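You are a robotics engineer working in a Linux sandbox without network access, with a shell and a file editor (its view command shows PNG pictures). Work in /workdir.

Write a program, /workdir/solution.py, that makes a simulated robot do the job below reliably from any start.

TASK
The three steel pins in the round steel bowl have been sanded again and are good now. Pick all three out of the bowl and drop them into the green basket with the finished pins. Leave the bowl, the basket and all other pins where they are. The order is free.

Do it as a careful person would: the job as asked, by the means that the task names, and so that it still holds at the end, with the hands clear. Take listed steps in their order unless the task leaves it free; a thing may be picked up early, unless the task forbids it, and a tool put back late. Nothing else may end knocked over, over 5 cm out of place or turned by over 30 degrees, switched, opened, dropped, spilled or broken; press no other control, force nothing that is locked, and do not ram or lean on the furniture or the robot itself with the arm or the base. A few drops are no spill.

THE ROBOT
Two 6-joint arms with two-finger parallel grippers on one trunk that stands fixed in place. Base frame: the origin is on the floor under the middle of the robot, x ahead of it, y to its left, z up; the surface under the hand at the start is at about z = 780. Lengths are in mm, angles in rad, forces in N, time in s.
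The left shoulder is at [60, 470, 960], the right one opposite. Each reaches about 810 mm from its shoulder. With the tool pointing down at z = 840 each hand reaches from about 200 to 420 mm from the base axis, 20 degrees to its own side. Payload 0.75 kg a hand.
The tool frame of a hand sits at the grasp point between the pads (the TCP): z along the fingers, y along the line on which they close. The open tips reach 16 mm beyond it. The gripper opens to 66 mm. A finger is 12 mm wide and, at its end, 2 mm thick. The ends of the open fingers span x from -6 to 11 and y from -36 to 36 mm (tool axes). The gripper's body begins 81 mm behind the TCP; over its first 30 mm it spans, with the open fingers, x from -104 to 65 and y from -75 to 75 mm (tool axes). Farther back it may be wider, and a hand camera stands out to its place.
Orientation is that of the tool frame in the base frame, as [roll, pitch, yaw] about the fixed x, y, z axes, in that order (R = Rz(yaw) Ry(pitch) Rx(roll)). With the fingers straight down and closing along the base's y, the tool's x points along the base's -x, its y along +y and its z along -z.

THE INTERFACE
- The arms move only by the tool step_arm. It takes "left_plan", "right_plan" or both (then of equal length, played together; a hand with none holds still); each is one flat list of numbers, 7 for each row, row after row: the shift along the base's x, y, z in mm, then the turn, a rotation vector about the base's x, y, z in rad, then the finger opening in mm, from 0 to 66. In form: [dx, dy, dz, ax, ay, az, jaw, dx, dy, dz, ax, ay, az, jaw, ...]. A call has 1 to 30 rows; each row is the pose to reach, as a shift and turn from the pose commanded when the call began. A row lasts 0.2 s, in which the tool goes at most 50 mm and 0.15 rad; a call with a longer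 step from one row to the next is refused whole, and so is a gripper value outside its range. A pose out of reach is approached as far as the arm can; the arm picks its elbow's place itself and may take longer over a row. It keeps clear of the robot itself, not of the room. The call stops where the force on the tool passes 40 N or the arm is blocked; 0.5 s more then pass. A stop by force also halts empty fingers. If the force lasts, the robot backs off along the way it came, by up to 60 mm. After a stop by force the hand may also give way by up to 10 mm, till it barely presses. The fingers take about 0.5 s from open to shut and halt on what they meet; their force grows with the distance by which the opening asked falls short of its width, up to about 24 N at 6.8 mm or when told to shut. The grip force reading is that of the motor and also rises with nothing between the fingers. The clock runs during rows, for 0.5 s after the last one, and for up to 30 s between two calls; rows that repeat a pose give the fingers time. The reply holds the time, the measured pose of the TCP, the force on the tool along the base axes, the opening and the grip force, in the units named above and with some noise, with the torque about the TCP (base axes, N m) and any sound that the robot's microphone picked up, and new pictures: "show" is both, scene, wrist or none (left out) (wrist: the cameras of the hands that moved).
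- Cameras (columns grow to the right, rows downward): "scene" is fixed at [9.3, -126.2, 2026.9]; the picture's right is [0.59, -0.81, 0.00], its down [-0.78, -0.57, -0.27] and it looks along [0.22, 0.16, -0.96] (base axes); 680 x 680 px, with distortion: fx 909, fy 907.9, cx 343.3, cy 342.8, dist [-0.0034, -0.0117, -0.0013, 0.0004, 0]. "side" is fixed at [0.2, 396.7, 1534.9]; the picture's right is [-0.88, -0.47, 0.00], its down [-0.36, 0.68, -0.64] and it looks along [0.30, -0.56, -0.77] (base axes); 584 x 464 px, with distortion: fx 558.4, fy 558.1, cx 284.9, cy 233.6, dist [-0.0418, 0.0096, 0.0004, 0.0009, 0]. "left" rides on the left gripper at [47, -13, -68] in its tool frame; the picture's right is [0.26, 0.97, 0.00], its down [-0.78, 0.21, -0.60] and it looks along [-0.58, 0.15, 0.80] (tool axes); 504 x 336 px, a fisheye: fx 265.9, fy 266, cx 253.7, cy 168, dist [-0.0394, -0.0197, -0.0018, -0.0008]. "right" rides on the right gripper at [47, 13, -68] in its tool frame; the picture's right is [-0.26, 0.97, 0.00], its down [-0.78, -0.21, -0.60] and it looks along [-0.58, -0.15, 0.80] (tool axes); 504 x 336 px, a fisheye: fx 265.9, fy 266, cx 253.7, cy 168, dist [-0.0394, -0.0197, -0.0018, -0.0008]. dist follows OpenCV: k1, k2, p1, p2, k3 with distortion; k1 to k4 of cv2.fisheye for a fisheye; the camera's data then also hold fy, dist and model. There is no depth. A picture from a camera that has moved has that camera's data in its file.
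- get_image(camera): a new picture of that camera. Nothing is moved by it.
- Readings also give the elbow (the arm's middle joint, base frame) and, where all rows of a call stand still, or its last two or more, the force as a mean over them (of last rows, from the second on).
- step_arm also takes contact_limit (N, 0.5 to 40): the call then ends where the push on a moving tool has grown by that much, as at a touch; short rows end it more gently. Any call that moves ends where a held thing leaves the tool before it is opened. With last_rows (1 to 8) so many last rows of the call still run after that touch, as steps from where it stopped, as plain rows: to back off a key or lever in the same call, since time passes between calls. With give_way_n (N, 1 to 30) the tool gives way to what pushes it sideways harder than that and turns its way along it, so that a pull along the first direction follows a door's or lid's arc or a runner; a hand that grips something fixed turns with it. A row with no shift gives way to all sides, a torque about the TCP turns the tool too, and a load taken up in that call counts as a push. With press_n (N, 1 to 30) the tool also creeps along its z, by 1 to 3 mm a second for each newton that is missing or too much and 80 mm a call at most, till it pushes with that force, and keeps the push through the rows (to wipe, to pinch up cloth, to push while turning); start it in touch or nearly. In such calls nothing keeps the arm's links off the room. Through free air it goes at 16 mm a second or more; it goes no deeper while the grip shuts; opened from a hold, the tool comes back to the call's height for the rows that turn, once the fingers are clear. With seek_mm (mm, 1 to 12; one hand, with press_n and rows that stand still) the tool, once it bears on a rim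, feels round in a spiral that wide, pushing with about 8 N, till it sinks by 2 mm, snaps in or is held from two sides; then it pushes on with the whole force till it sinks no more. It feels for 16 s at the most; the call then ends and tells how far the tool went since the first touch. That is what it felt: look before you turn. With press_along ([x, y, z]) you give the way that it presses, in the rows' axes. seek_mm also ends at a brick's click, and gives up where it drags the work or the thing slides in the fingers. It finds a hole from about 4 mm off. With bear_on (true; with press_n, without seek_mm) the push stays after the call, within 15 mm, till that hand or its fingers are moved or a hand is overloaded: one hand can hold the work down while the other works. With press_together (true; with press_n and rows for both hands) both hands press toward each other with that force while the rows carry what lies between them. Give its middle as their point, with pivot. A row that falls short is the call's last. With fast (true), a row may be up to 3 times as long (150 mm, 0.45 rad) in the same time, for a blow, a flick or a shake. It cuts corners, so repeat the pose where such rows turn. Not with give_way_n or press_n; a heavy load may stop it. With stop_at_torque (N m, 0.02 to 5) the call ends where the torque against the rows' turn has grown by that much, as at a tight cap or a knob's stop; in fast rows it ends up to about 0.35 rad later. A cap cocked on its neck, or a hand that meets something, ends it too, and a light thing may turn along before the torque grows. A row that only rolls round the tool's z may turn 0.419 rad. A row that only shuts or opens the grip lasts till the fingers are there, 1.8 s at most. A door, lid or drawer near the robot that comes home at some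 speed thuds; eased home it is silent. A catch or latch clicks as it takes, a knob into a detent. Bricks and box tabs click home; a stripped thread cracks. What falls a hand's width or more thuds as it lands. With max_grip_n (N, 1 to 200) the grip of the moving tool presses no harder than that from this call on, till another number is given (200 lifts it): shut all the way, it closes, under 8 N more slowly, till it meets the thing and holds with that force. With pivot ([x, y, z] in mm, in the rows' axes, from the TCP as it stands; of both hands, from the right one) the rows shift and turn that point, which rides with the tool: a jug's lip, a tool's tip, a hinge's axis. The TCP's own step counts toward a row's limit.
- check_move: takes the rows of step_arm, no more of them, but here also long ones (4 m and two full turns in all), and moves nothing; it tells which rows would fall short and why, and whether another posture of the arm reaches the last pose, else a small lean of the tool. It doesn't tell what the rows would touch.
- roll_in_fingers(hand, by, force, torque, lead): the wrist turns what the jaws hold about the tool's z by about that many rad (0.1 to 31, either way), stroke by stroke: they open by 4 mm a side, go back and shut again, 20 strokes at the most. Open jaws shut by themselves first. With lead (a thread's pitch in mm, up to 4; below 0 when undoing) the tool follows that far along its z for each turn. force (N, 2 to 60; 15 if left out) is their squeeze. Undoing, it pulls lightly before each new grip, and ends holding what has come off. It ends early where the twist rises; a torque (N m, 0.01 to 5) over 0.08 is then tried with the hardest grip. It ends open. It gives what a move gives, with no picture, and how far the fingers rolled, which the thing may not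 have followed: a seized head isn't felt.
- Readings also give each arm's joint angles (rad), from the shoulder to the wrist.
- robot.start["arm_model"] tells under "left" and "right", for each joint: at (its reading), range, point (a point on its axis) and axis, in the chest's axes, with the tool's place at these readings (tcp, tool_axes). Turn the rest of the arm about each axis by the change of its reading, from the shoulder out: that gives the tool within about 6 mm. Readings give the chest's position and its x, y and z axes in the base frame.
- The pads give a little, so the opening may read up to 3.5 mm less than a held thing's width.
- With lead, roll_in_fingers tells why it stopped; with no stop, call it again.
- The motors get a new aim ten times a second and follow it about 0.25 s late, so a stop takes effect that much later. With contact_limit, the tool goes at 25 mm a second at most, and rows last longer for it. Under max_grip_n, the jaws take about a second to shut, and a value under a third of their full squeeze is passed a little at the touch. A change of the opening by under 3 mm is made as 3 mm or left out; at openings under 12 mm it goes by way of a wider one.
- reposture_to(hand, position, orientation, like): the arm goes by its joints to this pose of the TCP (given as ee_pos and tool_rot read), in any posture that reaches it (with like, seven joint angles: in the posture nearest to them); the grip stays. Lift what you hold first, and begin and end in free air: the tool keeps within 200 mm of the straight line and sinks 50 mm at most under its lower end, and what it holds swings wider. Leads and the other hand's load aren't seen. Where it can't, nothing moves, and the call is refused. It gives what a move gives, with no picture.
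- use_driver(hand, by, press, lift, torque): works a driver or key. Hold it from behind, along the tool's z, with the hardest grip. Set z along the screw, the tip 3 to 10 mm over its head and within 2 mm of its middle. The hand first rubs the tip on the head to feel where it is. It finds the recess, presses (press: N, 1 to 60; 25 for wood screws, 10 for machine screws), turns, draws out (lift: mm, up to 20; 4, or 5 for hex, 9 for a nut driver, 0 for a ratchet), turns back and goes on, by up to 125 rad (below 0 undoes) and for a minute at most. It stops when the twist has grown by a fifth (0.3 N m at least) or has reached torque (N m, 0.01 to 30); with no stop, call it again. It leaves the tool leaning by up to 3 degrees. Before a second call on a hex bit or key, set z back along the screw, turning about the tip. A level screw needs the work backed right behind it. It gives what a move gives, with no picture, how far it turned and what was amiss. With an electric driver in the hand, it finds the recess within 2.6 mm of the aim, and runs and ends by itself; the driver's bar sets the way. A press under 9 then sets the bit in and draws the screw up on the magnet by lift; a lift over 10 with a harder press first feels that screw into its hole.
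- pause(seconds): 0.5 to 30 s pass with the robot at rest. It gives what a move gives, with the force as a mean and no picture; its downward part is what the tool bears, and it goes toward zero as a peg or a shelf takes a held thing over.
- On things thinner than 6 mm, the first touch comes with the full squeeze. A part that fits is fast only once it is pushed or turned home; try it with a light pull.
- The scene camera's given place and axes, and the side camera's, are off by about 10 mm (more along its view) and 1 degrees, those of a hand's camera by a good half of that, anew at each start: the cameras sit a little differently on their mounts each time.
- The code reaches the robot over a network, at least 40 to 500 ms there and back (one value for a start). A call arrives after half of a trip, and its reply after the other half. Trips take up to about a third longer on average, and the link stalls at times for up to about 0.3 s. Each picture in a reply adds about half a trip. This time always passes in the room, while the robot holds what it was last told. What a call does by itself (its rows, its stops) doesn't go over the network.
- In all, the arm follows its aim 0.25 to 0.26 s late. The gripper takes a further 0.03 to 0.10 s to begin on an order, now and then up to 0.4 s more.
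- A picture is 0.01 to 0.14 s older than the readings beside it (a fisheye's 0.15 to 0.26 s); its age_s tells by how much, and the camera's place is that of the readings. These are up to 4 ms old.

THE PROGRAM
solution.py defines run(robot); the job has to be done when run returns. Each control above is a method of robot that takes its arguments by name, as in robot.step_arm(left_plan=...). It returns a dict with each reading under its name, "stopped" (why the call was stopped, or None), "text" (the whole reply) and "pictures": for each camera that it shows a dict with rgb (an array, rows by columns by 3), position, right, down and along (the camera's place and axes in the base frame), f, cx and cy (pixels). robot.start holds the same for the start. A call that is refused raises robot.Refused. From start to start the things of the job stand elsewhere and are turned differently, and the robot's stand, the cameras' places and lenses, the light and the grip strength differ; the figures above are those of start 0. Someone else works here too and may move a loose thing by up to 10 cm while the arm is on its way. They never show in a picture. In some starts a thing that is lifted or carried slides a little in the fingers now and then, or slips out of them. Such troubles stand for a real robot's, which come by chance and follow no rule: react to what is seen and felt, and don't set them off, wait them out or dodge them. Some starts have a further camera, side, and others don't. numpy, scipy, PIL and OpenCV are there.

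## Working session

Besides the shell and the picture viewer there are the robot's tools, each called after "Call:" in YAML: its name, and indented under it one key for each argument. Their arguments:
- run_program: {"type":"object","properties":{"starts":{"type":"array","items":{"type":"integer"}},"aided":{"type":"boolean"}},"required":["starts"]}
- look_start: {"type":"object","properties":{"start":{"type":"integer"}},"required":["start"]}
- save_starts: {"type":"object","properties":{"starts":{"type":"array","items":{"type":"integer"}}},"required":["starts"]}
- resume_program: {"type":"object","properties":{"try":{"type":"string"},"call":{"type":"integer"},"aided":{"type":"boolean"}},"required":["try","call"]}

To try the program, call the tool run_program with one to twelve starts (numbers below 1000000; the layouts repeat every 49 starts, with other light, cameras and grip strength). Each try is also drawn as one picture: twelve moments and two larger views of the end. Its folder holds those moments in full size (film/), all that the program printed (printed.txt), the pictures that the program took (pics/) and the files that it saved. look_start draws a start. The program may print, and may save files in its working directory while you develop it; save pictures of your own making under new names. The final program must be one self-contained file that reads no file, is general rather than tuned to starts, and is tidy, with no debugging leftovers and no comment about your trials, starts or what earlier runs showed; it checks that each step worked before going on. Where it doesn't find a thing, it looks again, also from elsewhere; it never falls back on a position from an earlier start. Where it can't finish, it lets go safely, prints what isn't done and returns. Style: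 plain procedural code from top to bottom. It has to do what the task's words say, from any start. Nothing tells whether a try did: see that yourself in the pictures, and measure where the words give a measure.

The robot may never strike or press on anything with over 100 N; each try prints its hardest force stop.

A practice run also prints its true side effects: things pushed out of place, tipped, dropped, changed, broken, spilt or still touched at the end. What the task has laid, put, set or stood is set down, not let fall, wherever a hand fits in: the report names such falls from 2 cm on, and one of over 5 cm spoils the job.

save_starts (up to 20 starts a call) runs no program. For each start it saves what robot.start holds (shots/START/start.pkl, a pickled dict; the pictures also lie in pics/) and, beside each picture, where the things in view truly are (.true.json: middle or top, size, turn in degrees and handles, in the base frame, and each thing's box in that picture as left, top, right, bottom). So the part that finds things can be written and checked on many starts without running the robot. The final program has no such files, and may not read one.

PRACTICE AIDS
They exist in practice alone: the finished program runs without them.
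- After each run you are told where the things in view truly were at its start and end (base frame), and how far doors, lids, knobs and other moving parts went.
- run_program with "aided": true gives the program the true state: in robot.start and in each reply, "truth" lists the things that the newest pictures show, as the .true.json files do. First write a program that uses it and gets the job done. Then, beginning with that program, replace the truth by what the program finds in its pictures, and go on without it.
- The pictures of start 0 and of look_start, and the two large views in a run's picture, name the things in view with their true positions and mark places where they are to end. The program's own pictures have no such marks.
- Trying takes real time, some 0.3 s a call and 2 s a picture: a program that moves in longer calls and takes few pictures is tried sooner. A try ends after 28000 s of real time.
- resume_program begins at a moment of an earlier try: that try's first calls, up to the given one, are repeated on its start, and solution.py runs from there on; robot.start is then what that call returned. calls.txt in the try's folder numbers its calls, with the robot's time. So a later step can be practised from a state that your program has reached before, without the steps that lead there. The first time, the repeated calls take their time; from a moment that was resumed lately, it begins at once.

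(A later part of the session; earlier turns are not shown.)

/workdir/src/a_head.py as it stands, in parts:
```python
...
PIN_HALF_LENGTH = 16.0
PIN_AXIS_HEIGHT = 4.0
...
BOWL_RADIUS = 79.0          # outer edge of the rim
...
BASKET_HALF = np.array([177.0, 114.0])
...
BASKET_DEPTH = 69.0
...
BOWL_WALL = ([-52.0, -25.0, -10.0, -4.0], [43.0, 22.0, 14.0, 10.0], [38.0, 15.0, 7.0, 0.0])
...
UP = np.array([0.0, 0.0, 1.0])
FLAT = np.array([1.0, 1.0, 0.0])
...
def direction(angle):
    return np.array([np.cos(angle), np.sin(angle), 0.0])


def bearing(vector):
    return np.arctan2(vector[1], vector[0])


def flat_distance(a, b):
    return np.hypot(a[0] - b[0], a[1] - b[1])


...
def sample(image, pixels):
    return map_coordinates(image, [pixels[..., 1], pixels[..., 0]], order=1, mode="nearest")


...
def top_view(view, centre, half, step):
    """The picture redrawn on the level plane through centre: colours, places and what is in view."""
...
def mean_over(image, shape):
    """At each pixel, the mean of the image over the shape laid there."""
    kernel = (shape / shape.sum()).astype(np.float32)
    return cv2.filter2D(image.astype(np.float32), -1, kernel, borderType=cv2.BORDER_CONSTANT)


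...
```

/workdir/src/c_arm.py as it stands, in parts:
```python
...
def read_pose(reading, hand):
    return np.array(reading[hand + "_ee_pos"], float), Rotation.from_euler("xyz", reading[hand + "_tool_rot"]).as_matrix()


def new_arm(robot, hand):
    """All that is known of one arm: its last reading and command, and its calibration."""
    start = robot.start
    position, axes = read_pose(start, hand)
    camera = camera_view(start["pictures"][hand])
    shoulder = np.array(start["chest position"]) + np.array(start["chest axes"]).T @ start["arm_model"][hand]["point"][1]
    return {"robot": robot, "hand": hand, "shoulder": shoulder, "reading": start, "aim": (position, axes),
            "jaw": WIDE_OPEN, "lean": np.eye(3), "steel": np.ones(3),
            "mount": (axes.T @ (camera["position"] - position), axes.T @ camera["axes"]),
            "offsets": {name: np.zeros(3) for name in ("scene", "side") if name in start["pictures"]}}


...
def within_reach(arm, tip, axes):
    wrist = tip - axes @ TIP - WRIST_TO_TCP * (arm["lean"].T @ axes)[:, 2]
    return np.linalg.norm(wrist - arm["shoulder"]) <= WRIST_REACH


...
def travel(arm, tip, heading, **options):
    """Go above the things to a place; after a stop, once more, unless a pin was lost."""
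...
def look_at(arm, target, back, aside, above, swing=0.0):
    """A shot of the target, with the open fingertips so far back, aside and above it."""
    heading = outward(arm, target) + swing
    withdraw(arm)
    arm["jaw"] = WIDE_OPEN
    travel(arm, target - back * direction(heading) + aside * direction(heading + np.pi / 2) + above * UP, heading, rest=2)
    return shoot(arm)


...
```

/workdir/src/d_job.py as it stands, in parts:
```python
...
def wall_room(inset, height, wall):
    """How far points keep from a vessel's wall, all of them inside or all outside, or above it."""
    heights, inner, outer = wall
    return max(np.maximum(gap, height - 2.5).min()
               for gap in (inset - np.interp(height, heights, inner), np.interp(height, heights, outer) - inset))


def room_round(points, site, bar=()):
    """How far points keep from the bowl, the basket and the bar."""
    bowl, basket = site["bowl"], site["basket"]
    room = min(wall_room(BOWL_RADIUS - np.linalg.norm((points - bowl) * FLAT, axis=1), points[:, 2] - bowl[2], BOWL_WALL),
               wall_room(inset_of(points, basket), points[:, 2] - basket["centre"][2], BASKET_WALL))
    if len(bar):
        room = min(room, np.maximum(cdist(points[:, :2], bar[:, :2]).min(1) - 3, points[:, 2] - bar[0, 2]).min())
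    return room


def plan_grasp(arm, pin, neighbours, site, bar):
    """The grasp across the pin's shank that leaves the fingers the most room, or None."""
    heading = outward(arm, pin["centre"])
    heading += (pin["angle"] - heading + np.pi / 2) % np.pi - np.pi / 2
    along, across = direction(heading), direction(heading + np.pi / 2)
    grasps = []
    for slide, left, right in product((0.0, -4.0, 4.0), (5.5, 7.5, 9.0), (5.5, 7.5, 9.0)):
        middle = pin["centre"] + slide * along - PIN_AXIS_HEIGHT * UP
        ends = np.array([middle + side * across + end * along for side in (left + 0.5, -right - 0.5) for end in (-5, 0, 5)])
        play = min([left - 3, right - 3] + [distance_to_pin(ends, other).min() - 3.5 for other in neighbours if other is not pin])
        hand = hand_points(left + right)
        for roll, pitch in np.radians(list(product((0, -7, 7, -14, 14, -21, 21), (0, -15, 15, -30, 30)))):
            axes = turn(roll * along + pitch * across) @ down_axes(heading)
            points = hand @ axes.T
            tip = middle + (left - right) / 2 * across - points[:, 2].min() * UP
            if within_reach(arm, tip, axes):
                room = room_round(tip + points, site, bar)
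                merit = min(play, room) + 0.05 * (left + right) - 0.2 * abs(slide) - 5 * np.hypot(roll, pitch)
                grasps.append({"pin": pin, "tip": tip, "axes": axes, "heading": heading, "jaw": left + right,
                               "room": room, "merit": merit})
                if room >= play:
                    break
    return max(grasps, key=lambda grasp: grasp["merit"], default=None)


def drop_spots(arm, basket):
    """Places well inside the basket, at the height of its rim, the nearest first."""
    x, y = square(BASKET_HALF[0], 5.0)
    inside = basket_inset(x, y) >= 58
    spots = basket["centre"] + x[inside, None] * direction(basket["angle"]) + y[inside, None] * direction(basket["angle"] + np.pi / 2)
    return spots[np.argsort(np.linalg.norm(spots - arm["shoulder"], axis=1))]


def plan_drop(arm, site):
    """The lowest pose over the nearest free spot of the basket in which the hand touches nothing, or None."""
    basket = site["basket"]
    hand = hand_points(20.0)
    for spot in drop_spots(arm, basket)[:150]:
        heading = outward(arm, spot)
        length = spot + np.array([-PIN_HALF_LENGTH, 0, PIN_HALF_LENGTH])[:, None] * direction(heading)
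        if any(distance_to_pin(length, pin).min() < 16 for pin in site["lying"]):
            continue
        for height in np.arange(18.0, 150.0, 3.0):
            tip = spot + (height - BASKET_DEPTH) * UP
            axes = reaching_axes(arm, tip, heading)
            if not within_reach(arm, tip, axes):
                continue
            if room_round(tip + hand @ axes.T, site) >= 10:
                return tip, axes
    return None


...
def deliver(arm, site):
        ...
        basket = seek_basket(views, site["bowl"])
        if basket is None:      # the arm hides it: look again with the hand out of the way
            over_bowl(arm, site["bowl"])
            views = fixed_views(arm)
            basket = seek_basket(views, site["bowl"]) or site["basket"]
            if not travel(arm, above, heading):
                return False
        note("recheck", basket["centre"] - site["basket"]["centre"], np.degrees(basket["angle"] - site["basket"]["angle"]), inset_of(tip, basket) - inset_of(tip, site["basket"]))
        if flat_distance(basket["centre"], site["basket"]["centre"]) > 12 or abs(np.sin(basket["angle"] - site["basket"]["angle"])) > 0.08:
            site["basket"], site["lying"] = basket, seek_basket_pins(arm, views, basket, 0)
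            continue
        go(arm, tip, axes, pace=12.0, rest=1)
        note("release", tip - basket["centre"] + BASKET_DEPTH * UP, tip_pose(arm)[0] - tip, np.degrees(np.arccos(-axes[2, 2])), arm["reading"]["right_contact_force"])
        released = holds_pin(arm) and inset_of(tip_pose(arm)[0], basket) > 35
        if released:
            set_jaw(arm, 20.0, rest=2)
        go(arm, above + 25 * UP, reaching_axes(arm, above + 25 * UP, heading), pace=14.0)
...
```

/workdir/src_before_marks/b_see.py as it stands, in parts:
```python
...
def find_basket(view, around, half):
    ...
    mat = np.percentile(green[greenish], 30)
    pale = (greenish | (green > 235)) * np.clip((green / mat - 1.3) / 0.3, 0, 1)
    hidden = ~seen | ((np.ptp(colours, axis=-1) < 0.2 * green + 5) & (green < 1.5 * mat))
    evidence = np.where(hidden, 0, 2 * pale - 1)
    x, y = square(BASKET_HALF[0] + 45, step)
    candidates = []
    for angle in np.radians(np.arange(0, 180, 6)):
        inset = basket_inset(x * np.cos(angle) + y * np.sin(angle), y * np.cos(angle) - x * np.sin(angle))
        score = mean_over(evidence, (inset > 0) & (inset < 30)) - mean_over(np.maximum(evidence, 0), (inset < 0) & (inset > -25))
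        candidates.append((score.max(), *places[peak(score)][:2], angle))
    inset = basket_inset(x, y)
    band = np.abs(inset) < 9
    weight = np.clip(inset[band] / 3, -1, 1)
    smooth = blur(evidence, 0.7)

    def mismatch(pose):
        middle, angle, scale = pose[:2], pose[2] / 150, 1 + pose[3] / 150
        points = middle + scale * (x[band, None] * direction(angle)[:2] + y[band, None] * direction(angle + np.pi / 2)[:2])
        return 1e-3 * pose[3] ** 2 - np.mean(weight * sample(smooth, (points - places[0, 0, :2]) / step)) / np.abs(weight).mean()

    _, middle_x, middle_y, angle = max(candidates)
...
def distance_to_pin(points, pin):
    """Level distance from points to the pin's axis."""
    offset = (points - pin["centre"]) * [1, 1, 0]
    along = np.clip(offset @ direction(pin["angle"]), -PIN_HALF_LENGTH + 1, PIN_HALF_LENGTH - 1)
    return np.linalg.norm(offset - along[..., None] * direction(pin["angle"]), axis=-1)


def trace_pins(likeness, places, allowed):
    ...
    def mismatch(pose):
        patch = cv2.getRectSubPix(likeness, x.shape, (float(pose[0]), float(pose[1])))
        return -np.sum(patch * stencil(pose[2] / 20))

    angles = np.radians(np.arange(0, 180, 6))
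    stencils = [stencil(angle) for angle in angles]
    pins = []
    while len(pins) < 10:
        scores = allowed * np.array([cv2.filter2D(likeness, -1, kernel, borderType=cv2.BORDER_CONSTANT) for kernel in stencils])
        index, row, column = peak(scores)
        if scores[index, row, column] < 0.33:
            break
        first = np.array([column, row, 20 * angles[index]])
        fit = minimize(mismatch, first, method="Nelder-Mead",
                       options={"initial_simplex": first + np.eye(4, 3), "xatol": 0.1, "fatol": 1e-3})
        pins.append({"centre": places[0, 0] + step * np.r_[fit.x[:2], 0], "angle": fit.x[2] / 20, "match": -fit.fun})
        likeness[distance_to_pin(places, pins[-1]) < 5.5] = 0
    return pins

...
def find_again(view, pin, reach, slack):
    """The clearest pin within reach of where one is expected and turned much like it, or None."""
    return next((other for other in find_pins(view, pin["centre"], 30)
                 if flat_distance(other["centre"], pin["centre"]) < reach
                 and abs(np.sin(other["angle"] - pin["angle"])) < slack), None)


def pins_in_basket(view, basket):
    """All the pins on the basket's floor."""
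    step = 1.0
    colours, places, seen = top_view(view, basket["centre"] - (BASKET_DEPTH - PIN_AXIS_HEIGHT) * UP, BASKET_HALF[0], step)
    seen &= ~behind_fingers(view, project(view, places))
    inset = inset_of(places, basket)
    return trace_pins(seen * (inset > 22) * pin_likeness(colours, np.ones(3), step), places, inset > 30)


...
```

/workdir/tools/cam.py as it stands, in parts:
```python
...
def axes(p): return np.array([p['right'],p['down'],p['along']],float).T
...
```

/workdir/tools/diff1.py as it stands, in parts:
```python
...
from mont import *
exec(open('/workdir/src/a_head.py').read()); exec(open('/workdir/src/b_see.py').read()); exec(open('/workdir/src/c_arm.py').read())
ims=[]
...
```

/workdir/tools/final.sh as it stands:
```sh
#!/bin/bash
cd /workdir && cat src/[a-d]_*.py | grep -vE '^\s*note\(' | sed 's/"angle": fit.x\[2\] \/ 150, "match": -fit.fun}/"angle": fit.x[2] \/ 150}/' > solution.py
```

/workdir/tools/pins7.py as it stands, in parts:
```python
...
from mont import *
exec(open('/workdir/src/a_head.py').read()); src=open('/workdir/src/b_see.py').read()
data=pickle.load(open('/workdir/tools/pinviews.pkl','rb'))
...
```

```bash
cd /workdir && python3 - <<'EOF'
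def edit(p,pairs):
    s=open(p).read()
    for a,b in pairs:
        assert s.count(a)==1,(p,a,s.count(a)); s=s.replace(a,b)
    open(p,'w').write(s)
edit('src/a_head.py',[('''def bearing(vector):''','''def level_offset(along, across, angle):
    """Level offsets that go so far along a direction and so far to the left of it."""
    return np.multiply.outer(along, direction(angle)) + np.multiply.outer(across, direction(angle + np.pi / 2))


def skew(one, other):
    """Sine of the angle between the long axes of two things."""
    return abs(np.sin(one["angle"] - other["angle"]))


def bearing(vector):''')])
edit('src/b_see.py',[
('''        score = mean_over(evidence, (inset > 0) & (inset < 30)) - mean_over(np.maximum(evidence, 0), (inset < 0) & (inset > -25))
''','''        rim, outside = (inset > 0) & (inset < 30), (inset < 0) & (inset > -25)
        score = mean_over(evidence, rim) - mean_over(np.maximum(evidence, 0), outside)
'''),
('''        points = middle + scale * (x[band, None] * direction(angle)[:2] + y[band, None] * direction(angle + np.pi / 2)[:2])
        return 1e-3 * pose[3] ** 2 - np.mean(weight * sample(smooth, (points - places[0, 0, :2]) / step)) / np.abs(weight).mean()
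''','''        points = middle + scale * level_offset(x[band], y[band], angle)[:, :2]
        match = np.mean(weight * sample(smooth, (points - places[0, 0, :2]) / step)) / np.abs(weight).mean()
        return 1e-3 * pose[3] ** 2 - match
'''),
('''        scores = allowed * np.array([cv2.filter2D(likeness, -1, kernel, borderType=cv2.BORDER_CONSTANT) for kernel in stencils])
''','''        scores = allowed * np.array([cv2.filter2D(likeness, -1, kernel, borderType=cv2.BORDER_CONSTANT)
                                     for kernel in stencils])
'''),
('''    colours, places, seen = top_view(view, basket["centre"] - (BASKET_DEPTH - PIN_AXIS_HEIGHT) * UP, BASKET_HALF[0], step)
''','''    middle = basket["centre"] - (BASKET_DEPTH - PIN_AXIS_HEIGHT) * UP
    colours, places, seen = top_view(view, middle, BASKET_HALF[0], step)
'''),
('''                 if flat_distance(other["centre"], pin["centre"]) < reach
                 and abs(np.sin(other["angle"] - pin["angle"])) < slack), None)''','''                 if flat_distance(other["centre"], pin["centre"]) < reach and skew(other, pin) < slack), None)'''),
])
edit('src/c_arm.py',[
('''    return np.array(reading[hand + "_ee_pos"], float), Rotation.from_euler("xyz", reading[hand + "_tool_rot"]).as_matrix()
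''','''    axes = Rotation.from_euler("xyz", reading[hand + "_tool_rot"]).as_matrix()
    return np.array(reading[hand + "_ee_pos"], float), axes
'''),
('''    shoulder = np.array(start["chest position"]) + np.array(start["chest axes"]).T @ start["arm_model"][hand]["point"][1]
''','''    shoulder = start["chest position"] + np.array(start["chest axes"]).T @ start["arm_model"][hand]["point"][1]
'''),
('''    travel(arm, target - back * direction(heading) + aside * direction(heading + np.pi / 2) + above * UP, heading, rest=2)
''','''    travel(arm, target + level_offset(-back, aside, heading) + above * UP, heading, rest=2)
'''),
])
edit('src/d_job.py',[
('''    room = min(wall_room(BOWL_RADIUS - np.linalg.norm((points - bowl) * FLAT, axis=1), points[:, 2] - bowl[2], BOWL_WALL),
''','''    bowl_inset = BOWL_RADIUS - np.linalg.norm((points - bowl) * FLAT, axis=1)
    room = min(wall_room(bowl_inset, points[:, 2] - bowl[2], BOWL_WALL),
'''),
('''        ends = np.array([middle + side * across + end * along for side in (left + 0.5, -right - 0.5) for end in (-5, 0, 5)])
        play = min([left - 3, right - 3] + [distance_to_pin(ends, other).min() - 3.5 for other in neighbours if other is not pin])
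''','''        ends = middle + level_offset([-5, 0, 5] * 2, [left + 0.5] * 3 + [-right - 0.5] * 3, heading)
        gaps = [distance_to_pin(ends, other).min() - 3.5 for other in neighbours if other is not pin]
        play = min(left - 3, right - 3, *gaps)
'''),
('''    spots = basket["centre"] + x[inside, None] * direction(basket["angle"]) + y[inside, None] * direction(basket["angle"] + np.pi / 2)
''','''    spots = basket["centre"] + level_offset(x[inside], y[inside], basket["angle"])
'''),
('''> 12 or abs(np.sin(basket["angle"] - site["basket"]["angle"])) > 0.08:''','''> 12 or skew(basket, site["basket"]) > 0.08:'''),
('''        length = spot + np.array([-PIN_HALF_LENGTH, 0, PIN_HALF_LENGTH])[:, None] * direction(heading)
''','''        length = spot + level_offset([-PIN_HALF_LENGTH, 0, PIN_HALF_LENGTH], 0, heading)
'''),
('''            if not within_reach(arm, tip, axes):
                continue
            if room_round(tip + hand @ axes.T, site) >= 10:
''','''            if within_reach(arm, tip, axes) and room_round(tip + hand @ axes.T, site) >= 10:
'''),
])
EOF
tools/final.sh; awk 'length>120' solution.py; grep -n 'note\|"match"' solution.py; wc -l solution.py
python3 - <<'EOF'
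import ast,re
src=open('/workdir/solution.py').read(); t=ast.parse(src)
names=[n.name for n in t.body if isinstance(n,ast.FunctionDef)]+[x.id for n in t.body if isinstance(n,ast.Assign) for x in n.targets]+[a.asname or a.name for n in t.body if isinstance(n,(ast.Import,ast.ImportFrom)) for a in n.names]
print('unused:',[n for n in names if len(re.findall(r'\b'+n+r'\b',src))<2])
for f in ast.walk(t):
    if isinstance(f,ast.FunctionDef):
        st={n.id for n in ast.walk(f) if isinstance(n,ast.Name) and isinstance(n.ctx,ast.Store)}|{a.arg for a in f.args.args}
        ld={n.id for n in ast.walk(f) if isinstance(n,ast.Name) and isinstance(n.ctx,ast.Load)}
        if st-ld-{'_'}: print(f.name,st-ld)
EOF
sed -n '/^# -* looking for the things/,$p' solution.py
```

```text
392:        pins.append({"centre": places[0, 0] + step * np.r_[fit.x[:2], 0], "angle": fit.x[2] / 20, "match": -fit.fun})
772:            pin = max(min(pairs, key=spread), key=lambda pin: pin["match"])
1005 solution.py
unused: ['run']
find_bowl {'_', 'ring'}
# ---------------------------------------------------------------- looking for the things

def hand_views(arm, target, back, above, swings):
    """Views of the hand's camera on a target from several sides, one after the other."""
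    for swing in swings:
        yield hand_view(arm, look_at(arm, target, back, 0, above, swing))


def lookouts(arm):
    """Views of the hand's camera from high above the middle of the table, one after the other."""
    for x, y in ((360, -100), (360, 80), (280, -220)):
        yield hand_view(arm, look_at(arm, np.array([x, y, TABLE_Z]), 30, 0, 260))


def sight_bowl(arm, view):
    """The bowl's rough place in a wide view, or None."""
    bowl = find_bowl(view, *BOWL_SEARCH)
    return bowl if bowl is not None and flat_distance(bowl, arm["shoulder"]) < 700 else None


def bowl_by_camera(arm):
    """Where each fixed camera that shows the bowl has it."""
    places = {name: sight_bowl(arm, view) for name, view in zip(arm["offsets"], fixed_views(arm))}
    return {name: place for name, place in places.items() if place is not None}


def bowl_in_shot(arm, shot, guess):
    """The middle of the bowl's rim in a near shot, or None."""
    view = hand_view(arm, shot)
    rough = find_bowl(view, guess, 130)
    return None if rough is None else fit_rim(view, rough)


def seek_bowl(arm, guess):
    """The middle of the bowl's rim, seen from above: where it is expected, or else where any camera shows it."""
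    def guesses():
        if guess is not None:
            yield guess
        park(arm)
        for view in chain(fixed_views(arm), lookouts(arm)):
            yield sight_bowl(arm, view)

    for place in guesses():
        if place is not None:
            bowl = bowl_in_shot(arm, look_at(arm, place, 10, 0, 130), place)
            if bowl is not None:
                return bowl
    return None


def calibrate_mount(arm):
    """Find how the hand's camera truly sits, from its view of the fingers at three openings."""
    shots = []
    for width in (WIDE_OPEN, 44.0, 24.0):
        set_jaw(arm, width)
        shots.append(shoot(arm))
    mount = fit_mount(shots, *arm["mount"])
    if mount is not None:
        arm["mount"] = mount
    return mount is not None


def calibrate_lean(arm, bowl):
    """Find how the tool truly leans, from three views of the bowl's rim. Gives the rim's middle, or None."""
    def misfit(guess):
        leaning = dict(arm, lean=turn(guess[3:]))
        return np.concatenate([rim_misfit(hand_view(leaning, shot), guess[:3], edges)
                               for shot, edges in zip(shots, found)] + [guess[3:] / 0.03])

    shots, found = [], []
    for back, aside, above in ((50, 25, 115), (30, -25, 85), (22, 0, 48)):
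        shots.append(look_at(arm, bowl, back, aside, above))
        bowl = bowl_in_shot(arm, shots[-1], bowl)
        if bowl is None:
            return None
        found.append(rim_edges(hand_view(arm, shots[-1]), bowl, 2.5))
        if len(shots) > 1:
            fit = least_squares(misfit, np.r_[bowl, Rotation.from_matrix(arm["lean"]).as_rotvec()], x_scale="jac")
            fit = least_squares(misfit, fit.x, loss="cauchy", x_scale="jac")
            if np.percentile(np.abs(fit.fun), 80) > 3.0 or np.linalg.norm(fit.x[3:]) > 0.3:
                return None
            bowl, arm["lean"] = fit.x[:3], turn(fit.x[3:])
    arm["steel"] = plain_colour(hand_view(arm, shots[-1]), bowl - BOWL_DEPTH * UP, 50)
    return bowl


def calibrate(arm):
    """Bring the hand's camera and the fixed ones into line with the arm. Gives the bowl's place, or None."""
    mounted = False
    for attempt in range(4):
        arm["lean"] = np.eye(3)
        park(arm)
        before = bowl_by_camera(arm)
        guess = next(iter(before.values()), None)
        if not mounted:
            look_at(arm, BOWL_SEARCH[0] if guess is None else guess, 10, 30 * attempt, 130)
            mounted = calibrate_mount(arm)
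        bowl = seek_bowl(arm, guess) if mounted else None
        bowl = None if bowl is None else calibrate_lean(arm, bowl)
        if bowl is None:
            continue
        park(arm)
        after = {name: place for name, place in bowl_by_camera(arm).items()
                 if name in before and flat_distance(place, bowl) < 50}
        stood_still = all(flat_distance(before[name], place) < 5 for name, place in after.items())
        if stood_still and (after or attempt):
            for name, place in after.items():
                arm["offsets"][name] = bowl - place
            return bowl
    return None


def seek_basket(views, bowl):
    """The basket as the first of the views shows it that does, or None."""
    middle, half = BASKET_SEARCH
    around = np.r_[middle[:2], bowl[2] - BOWL_HEIGHT + BASKET_HEIGHT]
    return next(filter(None, (find_basket(view, around, half) for view in views)), None)


def seek_basket_pins(arm, views, basket, expected):
    """The pins in the basket; while the views show fewer than expected, the hand's camera looks into it."""
    end = drop_spots(arm, basket)[0]
    pins = []
    for view in chain(views, hand_views(arm, end, 15, 75, (-1.5, 0.0))):
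        pins = max(pins, pins_in_basket(view, basket), key=len)
        if len(pins) >= expected:
            break
    return pins


def seek_bowl_pins(arm, site):
    """The pins in the bowl, whose place is measured anew; None where the bowl itself isn't found."""
    empty_views = 0
    for _ in range(5):
        shot = look_at(arm, site["bowl"], 22, 0, 48, -0.9 * empty_views)
        bowl = bowl_in_shot(arm, shot, site["bowl"])
        if bowl is None or flat_distance(bowl, site["bowl"]) > 25:
            site["bowl"] = seek_bowl(arm, site["bowl"] if bowl is None else bowl)
            if site["bowl"] is None:
                return None
        else:
            site["pushed"] += (bowl - site["bowl"]) * FLAT
            site["bowl"] = bowl
            pins = find_pins(hand_view(arm, shot), bowl - (BOWL_DEPTH - PIN_AXIS_HEIGHT) * UP, 42)
            empty_views += not pins
            if pins or empty_views == 2:
                return pins
    return None


def fresh_marks(before, after, place, site):
    """Pin shapes that the fixed cameras newly show round a place, each with the view that shows it."""
    around = np.r_[place[:2], site["bowl"][2] - BOWL_HEIGHT + PIN_AXIS_HEIGHT]
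    marks = []
    for old, new in zip(before, after):
        for mark in new_pins(old, new, around, site):
            if all(flat_distance(mark["centre"], other["centre"]) > 20 for other in marks):
                marks.append(dict(mark, view=new))
    return marks[:3]


def seek_lost_pins(arm, site, marks):
    """A pin at one of the marks, on the table or on the bar, on whose place two views of the hand's camera agree."""
    def spread(pair):
        return flat_distance(pair[0]["centre"], pair[1]["centre"])

    table = site["bowl"][2] - BOWL_HEIGHT
    for mark in marks[:6]:
        views = list(hand_views(arm, mark["centre"], 10, 125, (-1.5, 0.0, 1.5)))
        pairs = []
        for floor in (table, table + BAR_HEIGHT):
            expected = dict(mark, centre=at_height(mark["view"], mark["centre"], floor + PIN_AXIS_HEIGHT))
            pairs += combinations(filter(None, [find_again(view, expected, 18, 0.4) for view in views]), 2)
        if pairs and min(map(spread, pairs)) < 9:
            pin = max(min(pairs, key=spread), key=lambda pin: pin["match"])
            top = np.r_[pin["centre"][:2], table + BAR_HEIGHT]
            return [dict(pin, bar=red_places(views[1], top) if pin["centre"][2] < top[2] else [])]
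    return []


# ---------------------------------------------------------------- room for the hand

def hand_points(jaw):
    """Points on the outside of the fingers, the camera and the body, from the fingertips, in tool axes."""
    fingers = [[edge * (5 + 0.3 * rise), side * (jaw / 2 + face * min(2 + 0.45 * rise, 26)), -rise]
               for rise, side, edge, face in product(range(0, 97, 6), (-1, 1), (-1, 0, 1), (0, 1))]
    camera = list(product((35, 58), (-25, 0, 25), (-76,)))
    body = [[x, y, z] for x, y, z in product(range(-107, 63, 13), range(-75, 76, 15), (-97, -127))
            if abs(y) <= 30 or abs(x) <= 35]
    return np.array(fingers + camera + body, float)


def wall_room(inset, height, wall):
    """How far points keep from a vessel's wall, all of them inside or all outside, or above it."""
    heights, inner, outer = wall
    return max(np.maximum(gap, height - 2.5).min()
               for gap in (inset - np.interp(height, heights, inner), np.interp(height, heights, outer) - inset))


def room_round(points, site, bar=()):
    """How far points keep from the bowl, the basket and the bar."""
    bowl, basket = site["bowl"], site["basket"]
    bowl_inset = BOWL_RADIUS - np.linalg.norm((points - bowl) * FLAT, axis=1)
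    room = min(wall_room(bowl_inset, points[:, 2] - bowl[2], BOWL_WALL),
               wall_room(inset_of(points, basket), points[:, 2] - basket["centre"][2], BASKET_WALL))
    if len(bar):
        room = min(room, np.maximum(cdist(points[:, :2], bar[:, :2]).min(1) - 3, points[:, 2] - bar[0, 2]).min())
    return room


def plan_grasp(arm, pin, neighbours, site, bar):
    """The grasp across the pin's shank that leaves the fingers the most room, or None."""
    heading = outward(arm, pin["centre"])
    heading += (pin["angle"] - heading + np.pi / 2) % np.pi - np.pi / 2
    along, across = direction(heading), direction(heading + np.pi / 2)
    grasps = []
    for slide, left, right in product((0.0, -4.0, 4.0), (5.5, 7.5, 9.0), (5.5, 7.5, 9.0)):
        middle = pin["centre"] + slide * along - PIN_AXIS_HEIGHT * UP
        ends = middle + level_offset([-5, 0, 5] * 2, [left + 0.5] * 3 + [-right - 0.5] * 3, heading)
        gaps = [distance_to_pin(ends, other).min() - 3.5 for other in neighbours if other is not pin]
        play = min(left - 3, right - 3, *gaps)
        hand = hand_points(left + right)
        for roll, pitch in np.radians(list(product((0, -7, 7, -14, 14, -21, 21), (0, -15, 15, -30, 30)))):
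            axes = turn(roll * along + pitch * across) @ down_axes(heading)
            points = hand @ axes.T
            tip = middle + (left - right) / 2 * across - points[:, 2].min() * UP
            if within_reach(arm, tip, axes):
                room = room_round(tip + points, site, bar)
                merit = min(play, room) + 0.05 * (left + right) - 0.2 * abs(slide) - 5 * np.hypot(roll, pitch)
                grasps.append({"pin": pin, "tip": tip, "axes": axes, "heading": heading, "jaw": left + right,
                               "room": room, "merit": merit})
                if room >= play:
                    break
    return max(grasps, key=lambda grasp: grasp["merit"], default=None)


def drop_spots(arm, basket):
    """Places well inside the basket, at the height of its rim, the nearest first."""
    x, y = square(BASKET_HALF[0], 5.0)
    inside = basket_inset(x, y) >= 58
    spots = basket["centre"] + level_offset(x[inside], y[inside], basket["angle"])
    return spots[np.argsort(np.linalg.norm(spots - arm["shoulder"], axis=1))]


def plan_drop(arm, site):
    """The lowest pose over the nearest free spot of the basket in which the hand touches nothing, or None."""
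    basket = site["basket"]
    hand = hand_points(20.0)
    for spot in drop_spots(arm, basket)[:150]:
        heading = outward(arm, spot)
        length = spot + level_offset([-PIN_HALF_LENGTH, 0, PIN_HALF_LENGTH], 0, heading)
        if any(distance_to_pin(length, pin).min() < 16 for pin in site["lying"]):
            continue
        for height in np.arange(18.0, 150.0, 3.0):
            tip = spot + (height - BASKET_DEPTH) * UP
            axes = reaching_axes(arm, tip, heading)
            if within_reach(arm, tip, axes) and room_round(tip + hand @ axes.T, site) >= 10:
                return tip, axes
    return None


# ---------------------------------------------------------------- the job

def lower_onto(arm, grasp, press):
    """Steer the fingertips down on both sides of the pin, to its floor; press is how much deeper to feel for that."""
    back = grasp["axes"][:, 2] / grasp["axes"][2, 2]

    def state():
        offset = tip_pose(arm)[0] - grasp["tip"]
        return offset[2], offset[2] * back - offset

    arm["jaw"] = grasp["jaw"]
    for _ in range(14):
        height, error = state()
        if height < 13.5 and abs(error @ grasp["axes"][:, 1]) < 0.9 and np.linalg.norm(error) < 2.2:
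            break
        sink = np.clip(height - 11.0, 0, 12)
        if not steer(arm, error - sink * back * FLAT, sink):
            return False
    for goal in (3.5, 0.5 - press, 0.0):
        height, error = state()
        if goal == 0 and height < 1.8:
            break
        if np.linalg.norm(error) > 4 or not steer(arm, 0.6 * error - (height - goal) * back * FLAT, height - goal):
            return False
    shift(arm, 7 * UP, rest=1)      # takes the weight off the floor, so that the fingers don't drag the bowl
    return state()[0] < 5.5


def pick(arm, site, pins, misses):
    """Take hold of the pin that is easiest to grasp. True where the shut fingers hold it."""
    grasps = [plan_grasp(arm, pin, pins, site, pin.get("bar", ())) for pin in pins]
    grasps = [grasp for grasp in grasps if grasp and grasp["room"] > (1 if "bar" in grasp["pin"] else -6)]
    if not grasps:
        return False
    grasp = sorted(grasps, key=lambda grasp: -grasp["merit"])[misses % len(grasps)]
    pin, axes = grasp["pin"], grasp["axes"]
    bar, back = pin.get("bar", ()), axes[:, 2] / axes[2, 2]
    arm["jaw"] = 36.0
    hover = grasp["tip"] + 32 * back - 4 * direction(grasp["heading"])
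    while room_round(hover + hand_points(arm["jaw"]) @ axes.T, site, bar) < 5:
        hover = hover + 4 * back
    above = hover + max(CLEAR_Z - 25 - hover[2], 0) * back
    if not (go(arm, above, axes) and go(arm, hover, axes, pace=15.0, rest=1)):
        return False
    seen = find_again(hand_view(arm, shoot(arm)), pin, 8, 0.3)
    if seen is None:
        return False
    grasp["tip"] = grasp["tip"] + seen["centre"] - pin["centre"]
    if not lower_onto(arm, grasp, 4.0 if "bar" in pin else min(misses, 4.0)):
        return False
    set_jaw(arm, 0.0, rest=2)
    if opening(arm) > 7.5 and misses < 3:   # two pins, or a head
        set_jaw(arm, grasp["jaw"], rest=2)
    return holds_pin(arm)


def deliver(arm, site):
    """Carry the held pin over the basket and drop it in. True where it was let go there."""
    for _ in range(3):
        pose = plan_drop(arm, site)
        if pose is None:
            return False
        tip, axes = pose
        above, heading = np.r_[tip[:2], max(CLEAR_Z, tip[2] + 30)], outward(arm, tip)
        if not (travel(arm, above, heading) and holds_pin(arm)):
            return False
        views = fixed_views(arm)
        basket = seek_basket(views, site["bowl"])
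        if basket is None:      # the arm hides it: look again with the hand out of the way
            over_bowl(arm, site["bowl"])
            views = fixed_views(arm)
            basket = seek_basket(views, site["bowl"]) or site["basket"]
            if not travel(arm, above, heading):
                return False
        if flat_distance(basket["centre"], site["basket"]["centre"]) > 12 or skew(basket, site["basket"]) > 0.08:
            site["basket"], site["lying"] = basket, seek_basket_pins(arm, views, basket, 0)
            continue
        go(arm, tip, axes, pace=12.0, rest=1)
        released = holds_pin(arm) and inset_of(tip_pose(arm)[0], basket) > 35
        if released:
            set_jaw(arm, 20.0, rest=2)
        go(arm, above + 25 * UP, reaching_axes(arm, above + 25 * UP, heading), pace=14.0)
        return released
    return False


def put_back(arm, site):
    """Lay the held pin back into the bowl."""
    over_bowl(arm, site["bowl"])
    seen = bowl_in_shot(arm, shoot(arm), site["bowl"])
    bowl = site["bowl"] if seen is None else seen
    over_bowl(arm, bowl)
    tip = bowl - (BOWL_DEPTH - 14) * UP
    go(arm, tip, reaching_axes(arm, tip, outward(arm, bowl)), pace=12.0, rest=1)
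    set_jaw(arm, 16.0, rest=2)


def move_pins(arm):
    """Move the pins one by one. Gives how many are seen in the basket, and why it ended where that is too few."""
    site = {"bowl": calibrate(arm), "pushed": np.zeros(3)}
    if site["bowl"] is None:
        return 0, "the bowl was not found"
    views = fixed_views(arm)
    finished, landed, dropped, misses, marks = None, 0, 0, 0, []
    for tries_left in range(14, -1, -1):
        site["basket"] = seek_basket(chain(views, lookouts(arm)), site["bowl"])
        if site["basket"] is None:
            return landed, "the basket was not found"
        site["lying"] = seek_basket_pins(arm, views, site["basket"], 1 if finished is None else finished + dropped)
        finished = len(site["lying"]) if finished is None else finished
        landed = len(site["lying"]) - finished
        if min(dropped, landed) >= PIN_COUNT:
            return landed, ""
        pins = seek_bowl_pins(arm, site)
        if pins is None:
            return landed, "the bowl was not found again"
        if not pins and landed < PIN_COUNT:
            pins = seek_lost_pins(arm, site, marks)
        if not pins:
            return landed, "the bowl is empty and no lost pin is in sight"
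        if plan_drop(arm, site) is None:
            return landed, "the basket is out of reach"
        if tries_left == 0 or misses > 5 or np.linalg.norm(site["pushed"]) > 35:
            break
        if pick(arm, site, pins, misses) and deliver(arm, site):
            dropped, misses = dropped + 1, 0
        else:
            misses += 1
        place = tip_pose(arm)[0]
        if holds_pin(arm):
            put_back(arm, site)
        park(arm)
        before, views = views, fixed_views(arm)
        if misses:
            marks = fresh_marks(before, views, place, site) + marks
    return landed, "a pin could not be grasped and carried"


def run(robot):
    park(new_arm(robot, "left"))
    arm = new_arm(robot, "right")
    landed, reason = move_pins(arm)
    park(arm)
    if landed >= PIN_COUNT:
        print("Done: all three pins are in the basket.")
    else:
        print(f"Not done: {max(landed, 0)} of {PIN_COUNT} pins are seen in the basket; {reason}.")
```

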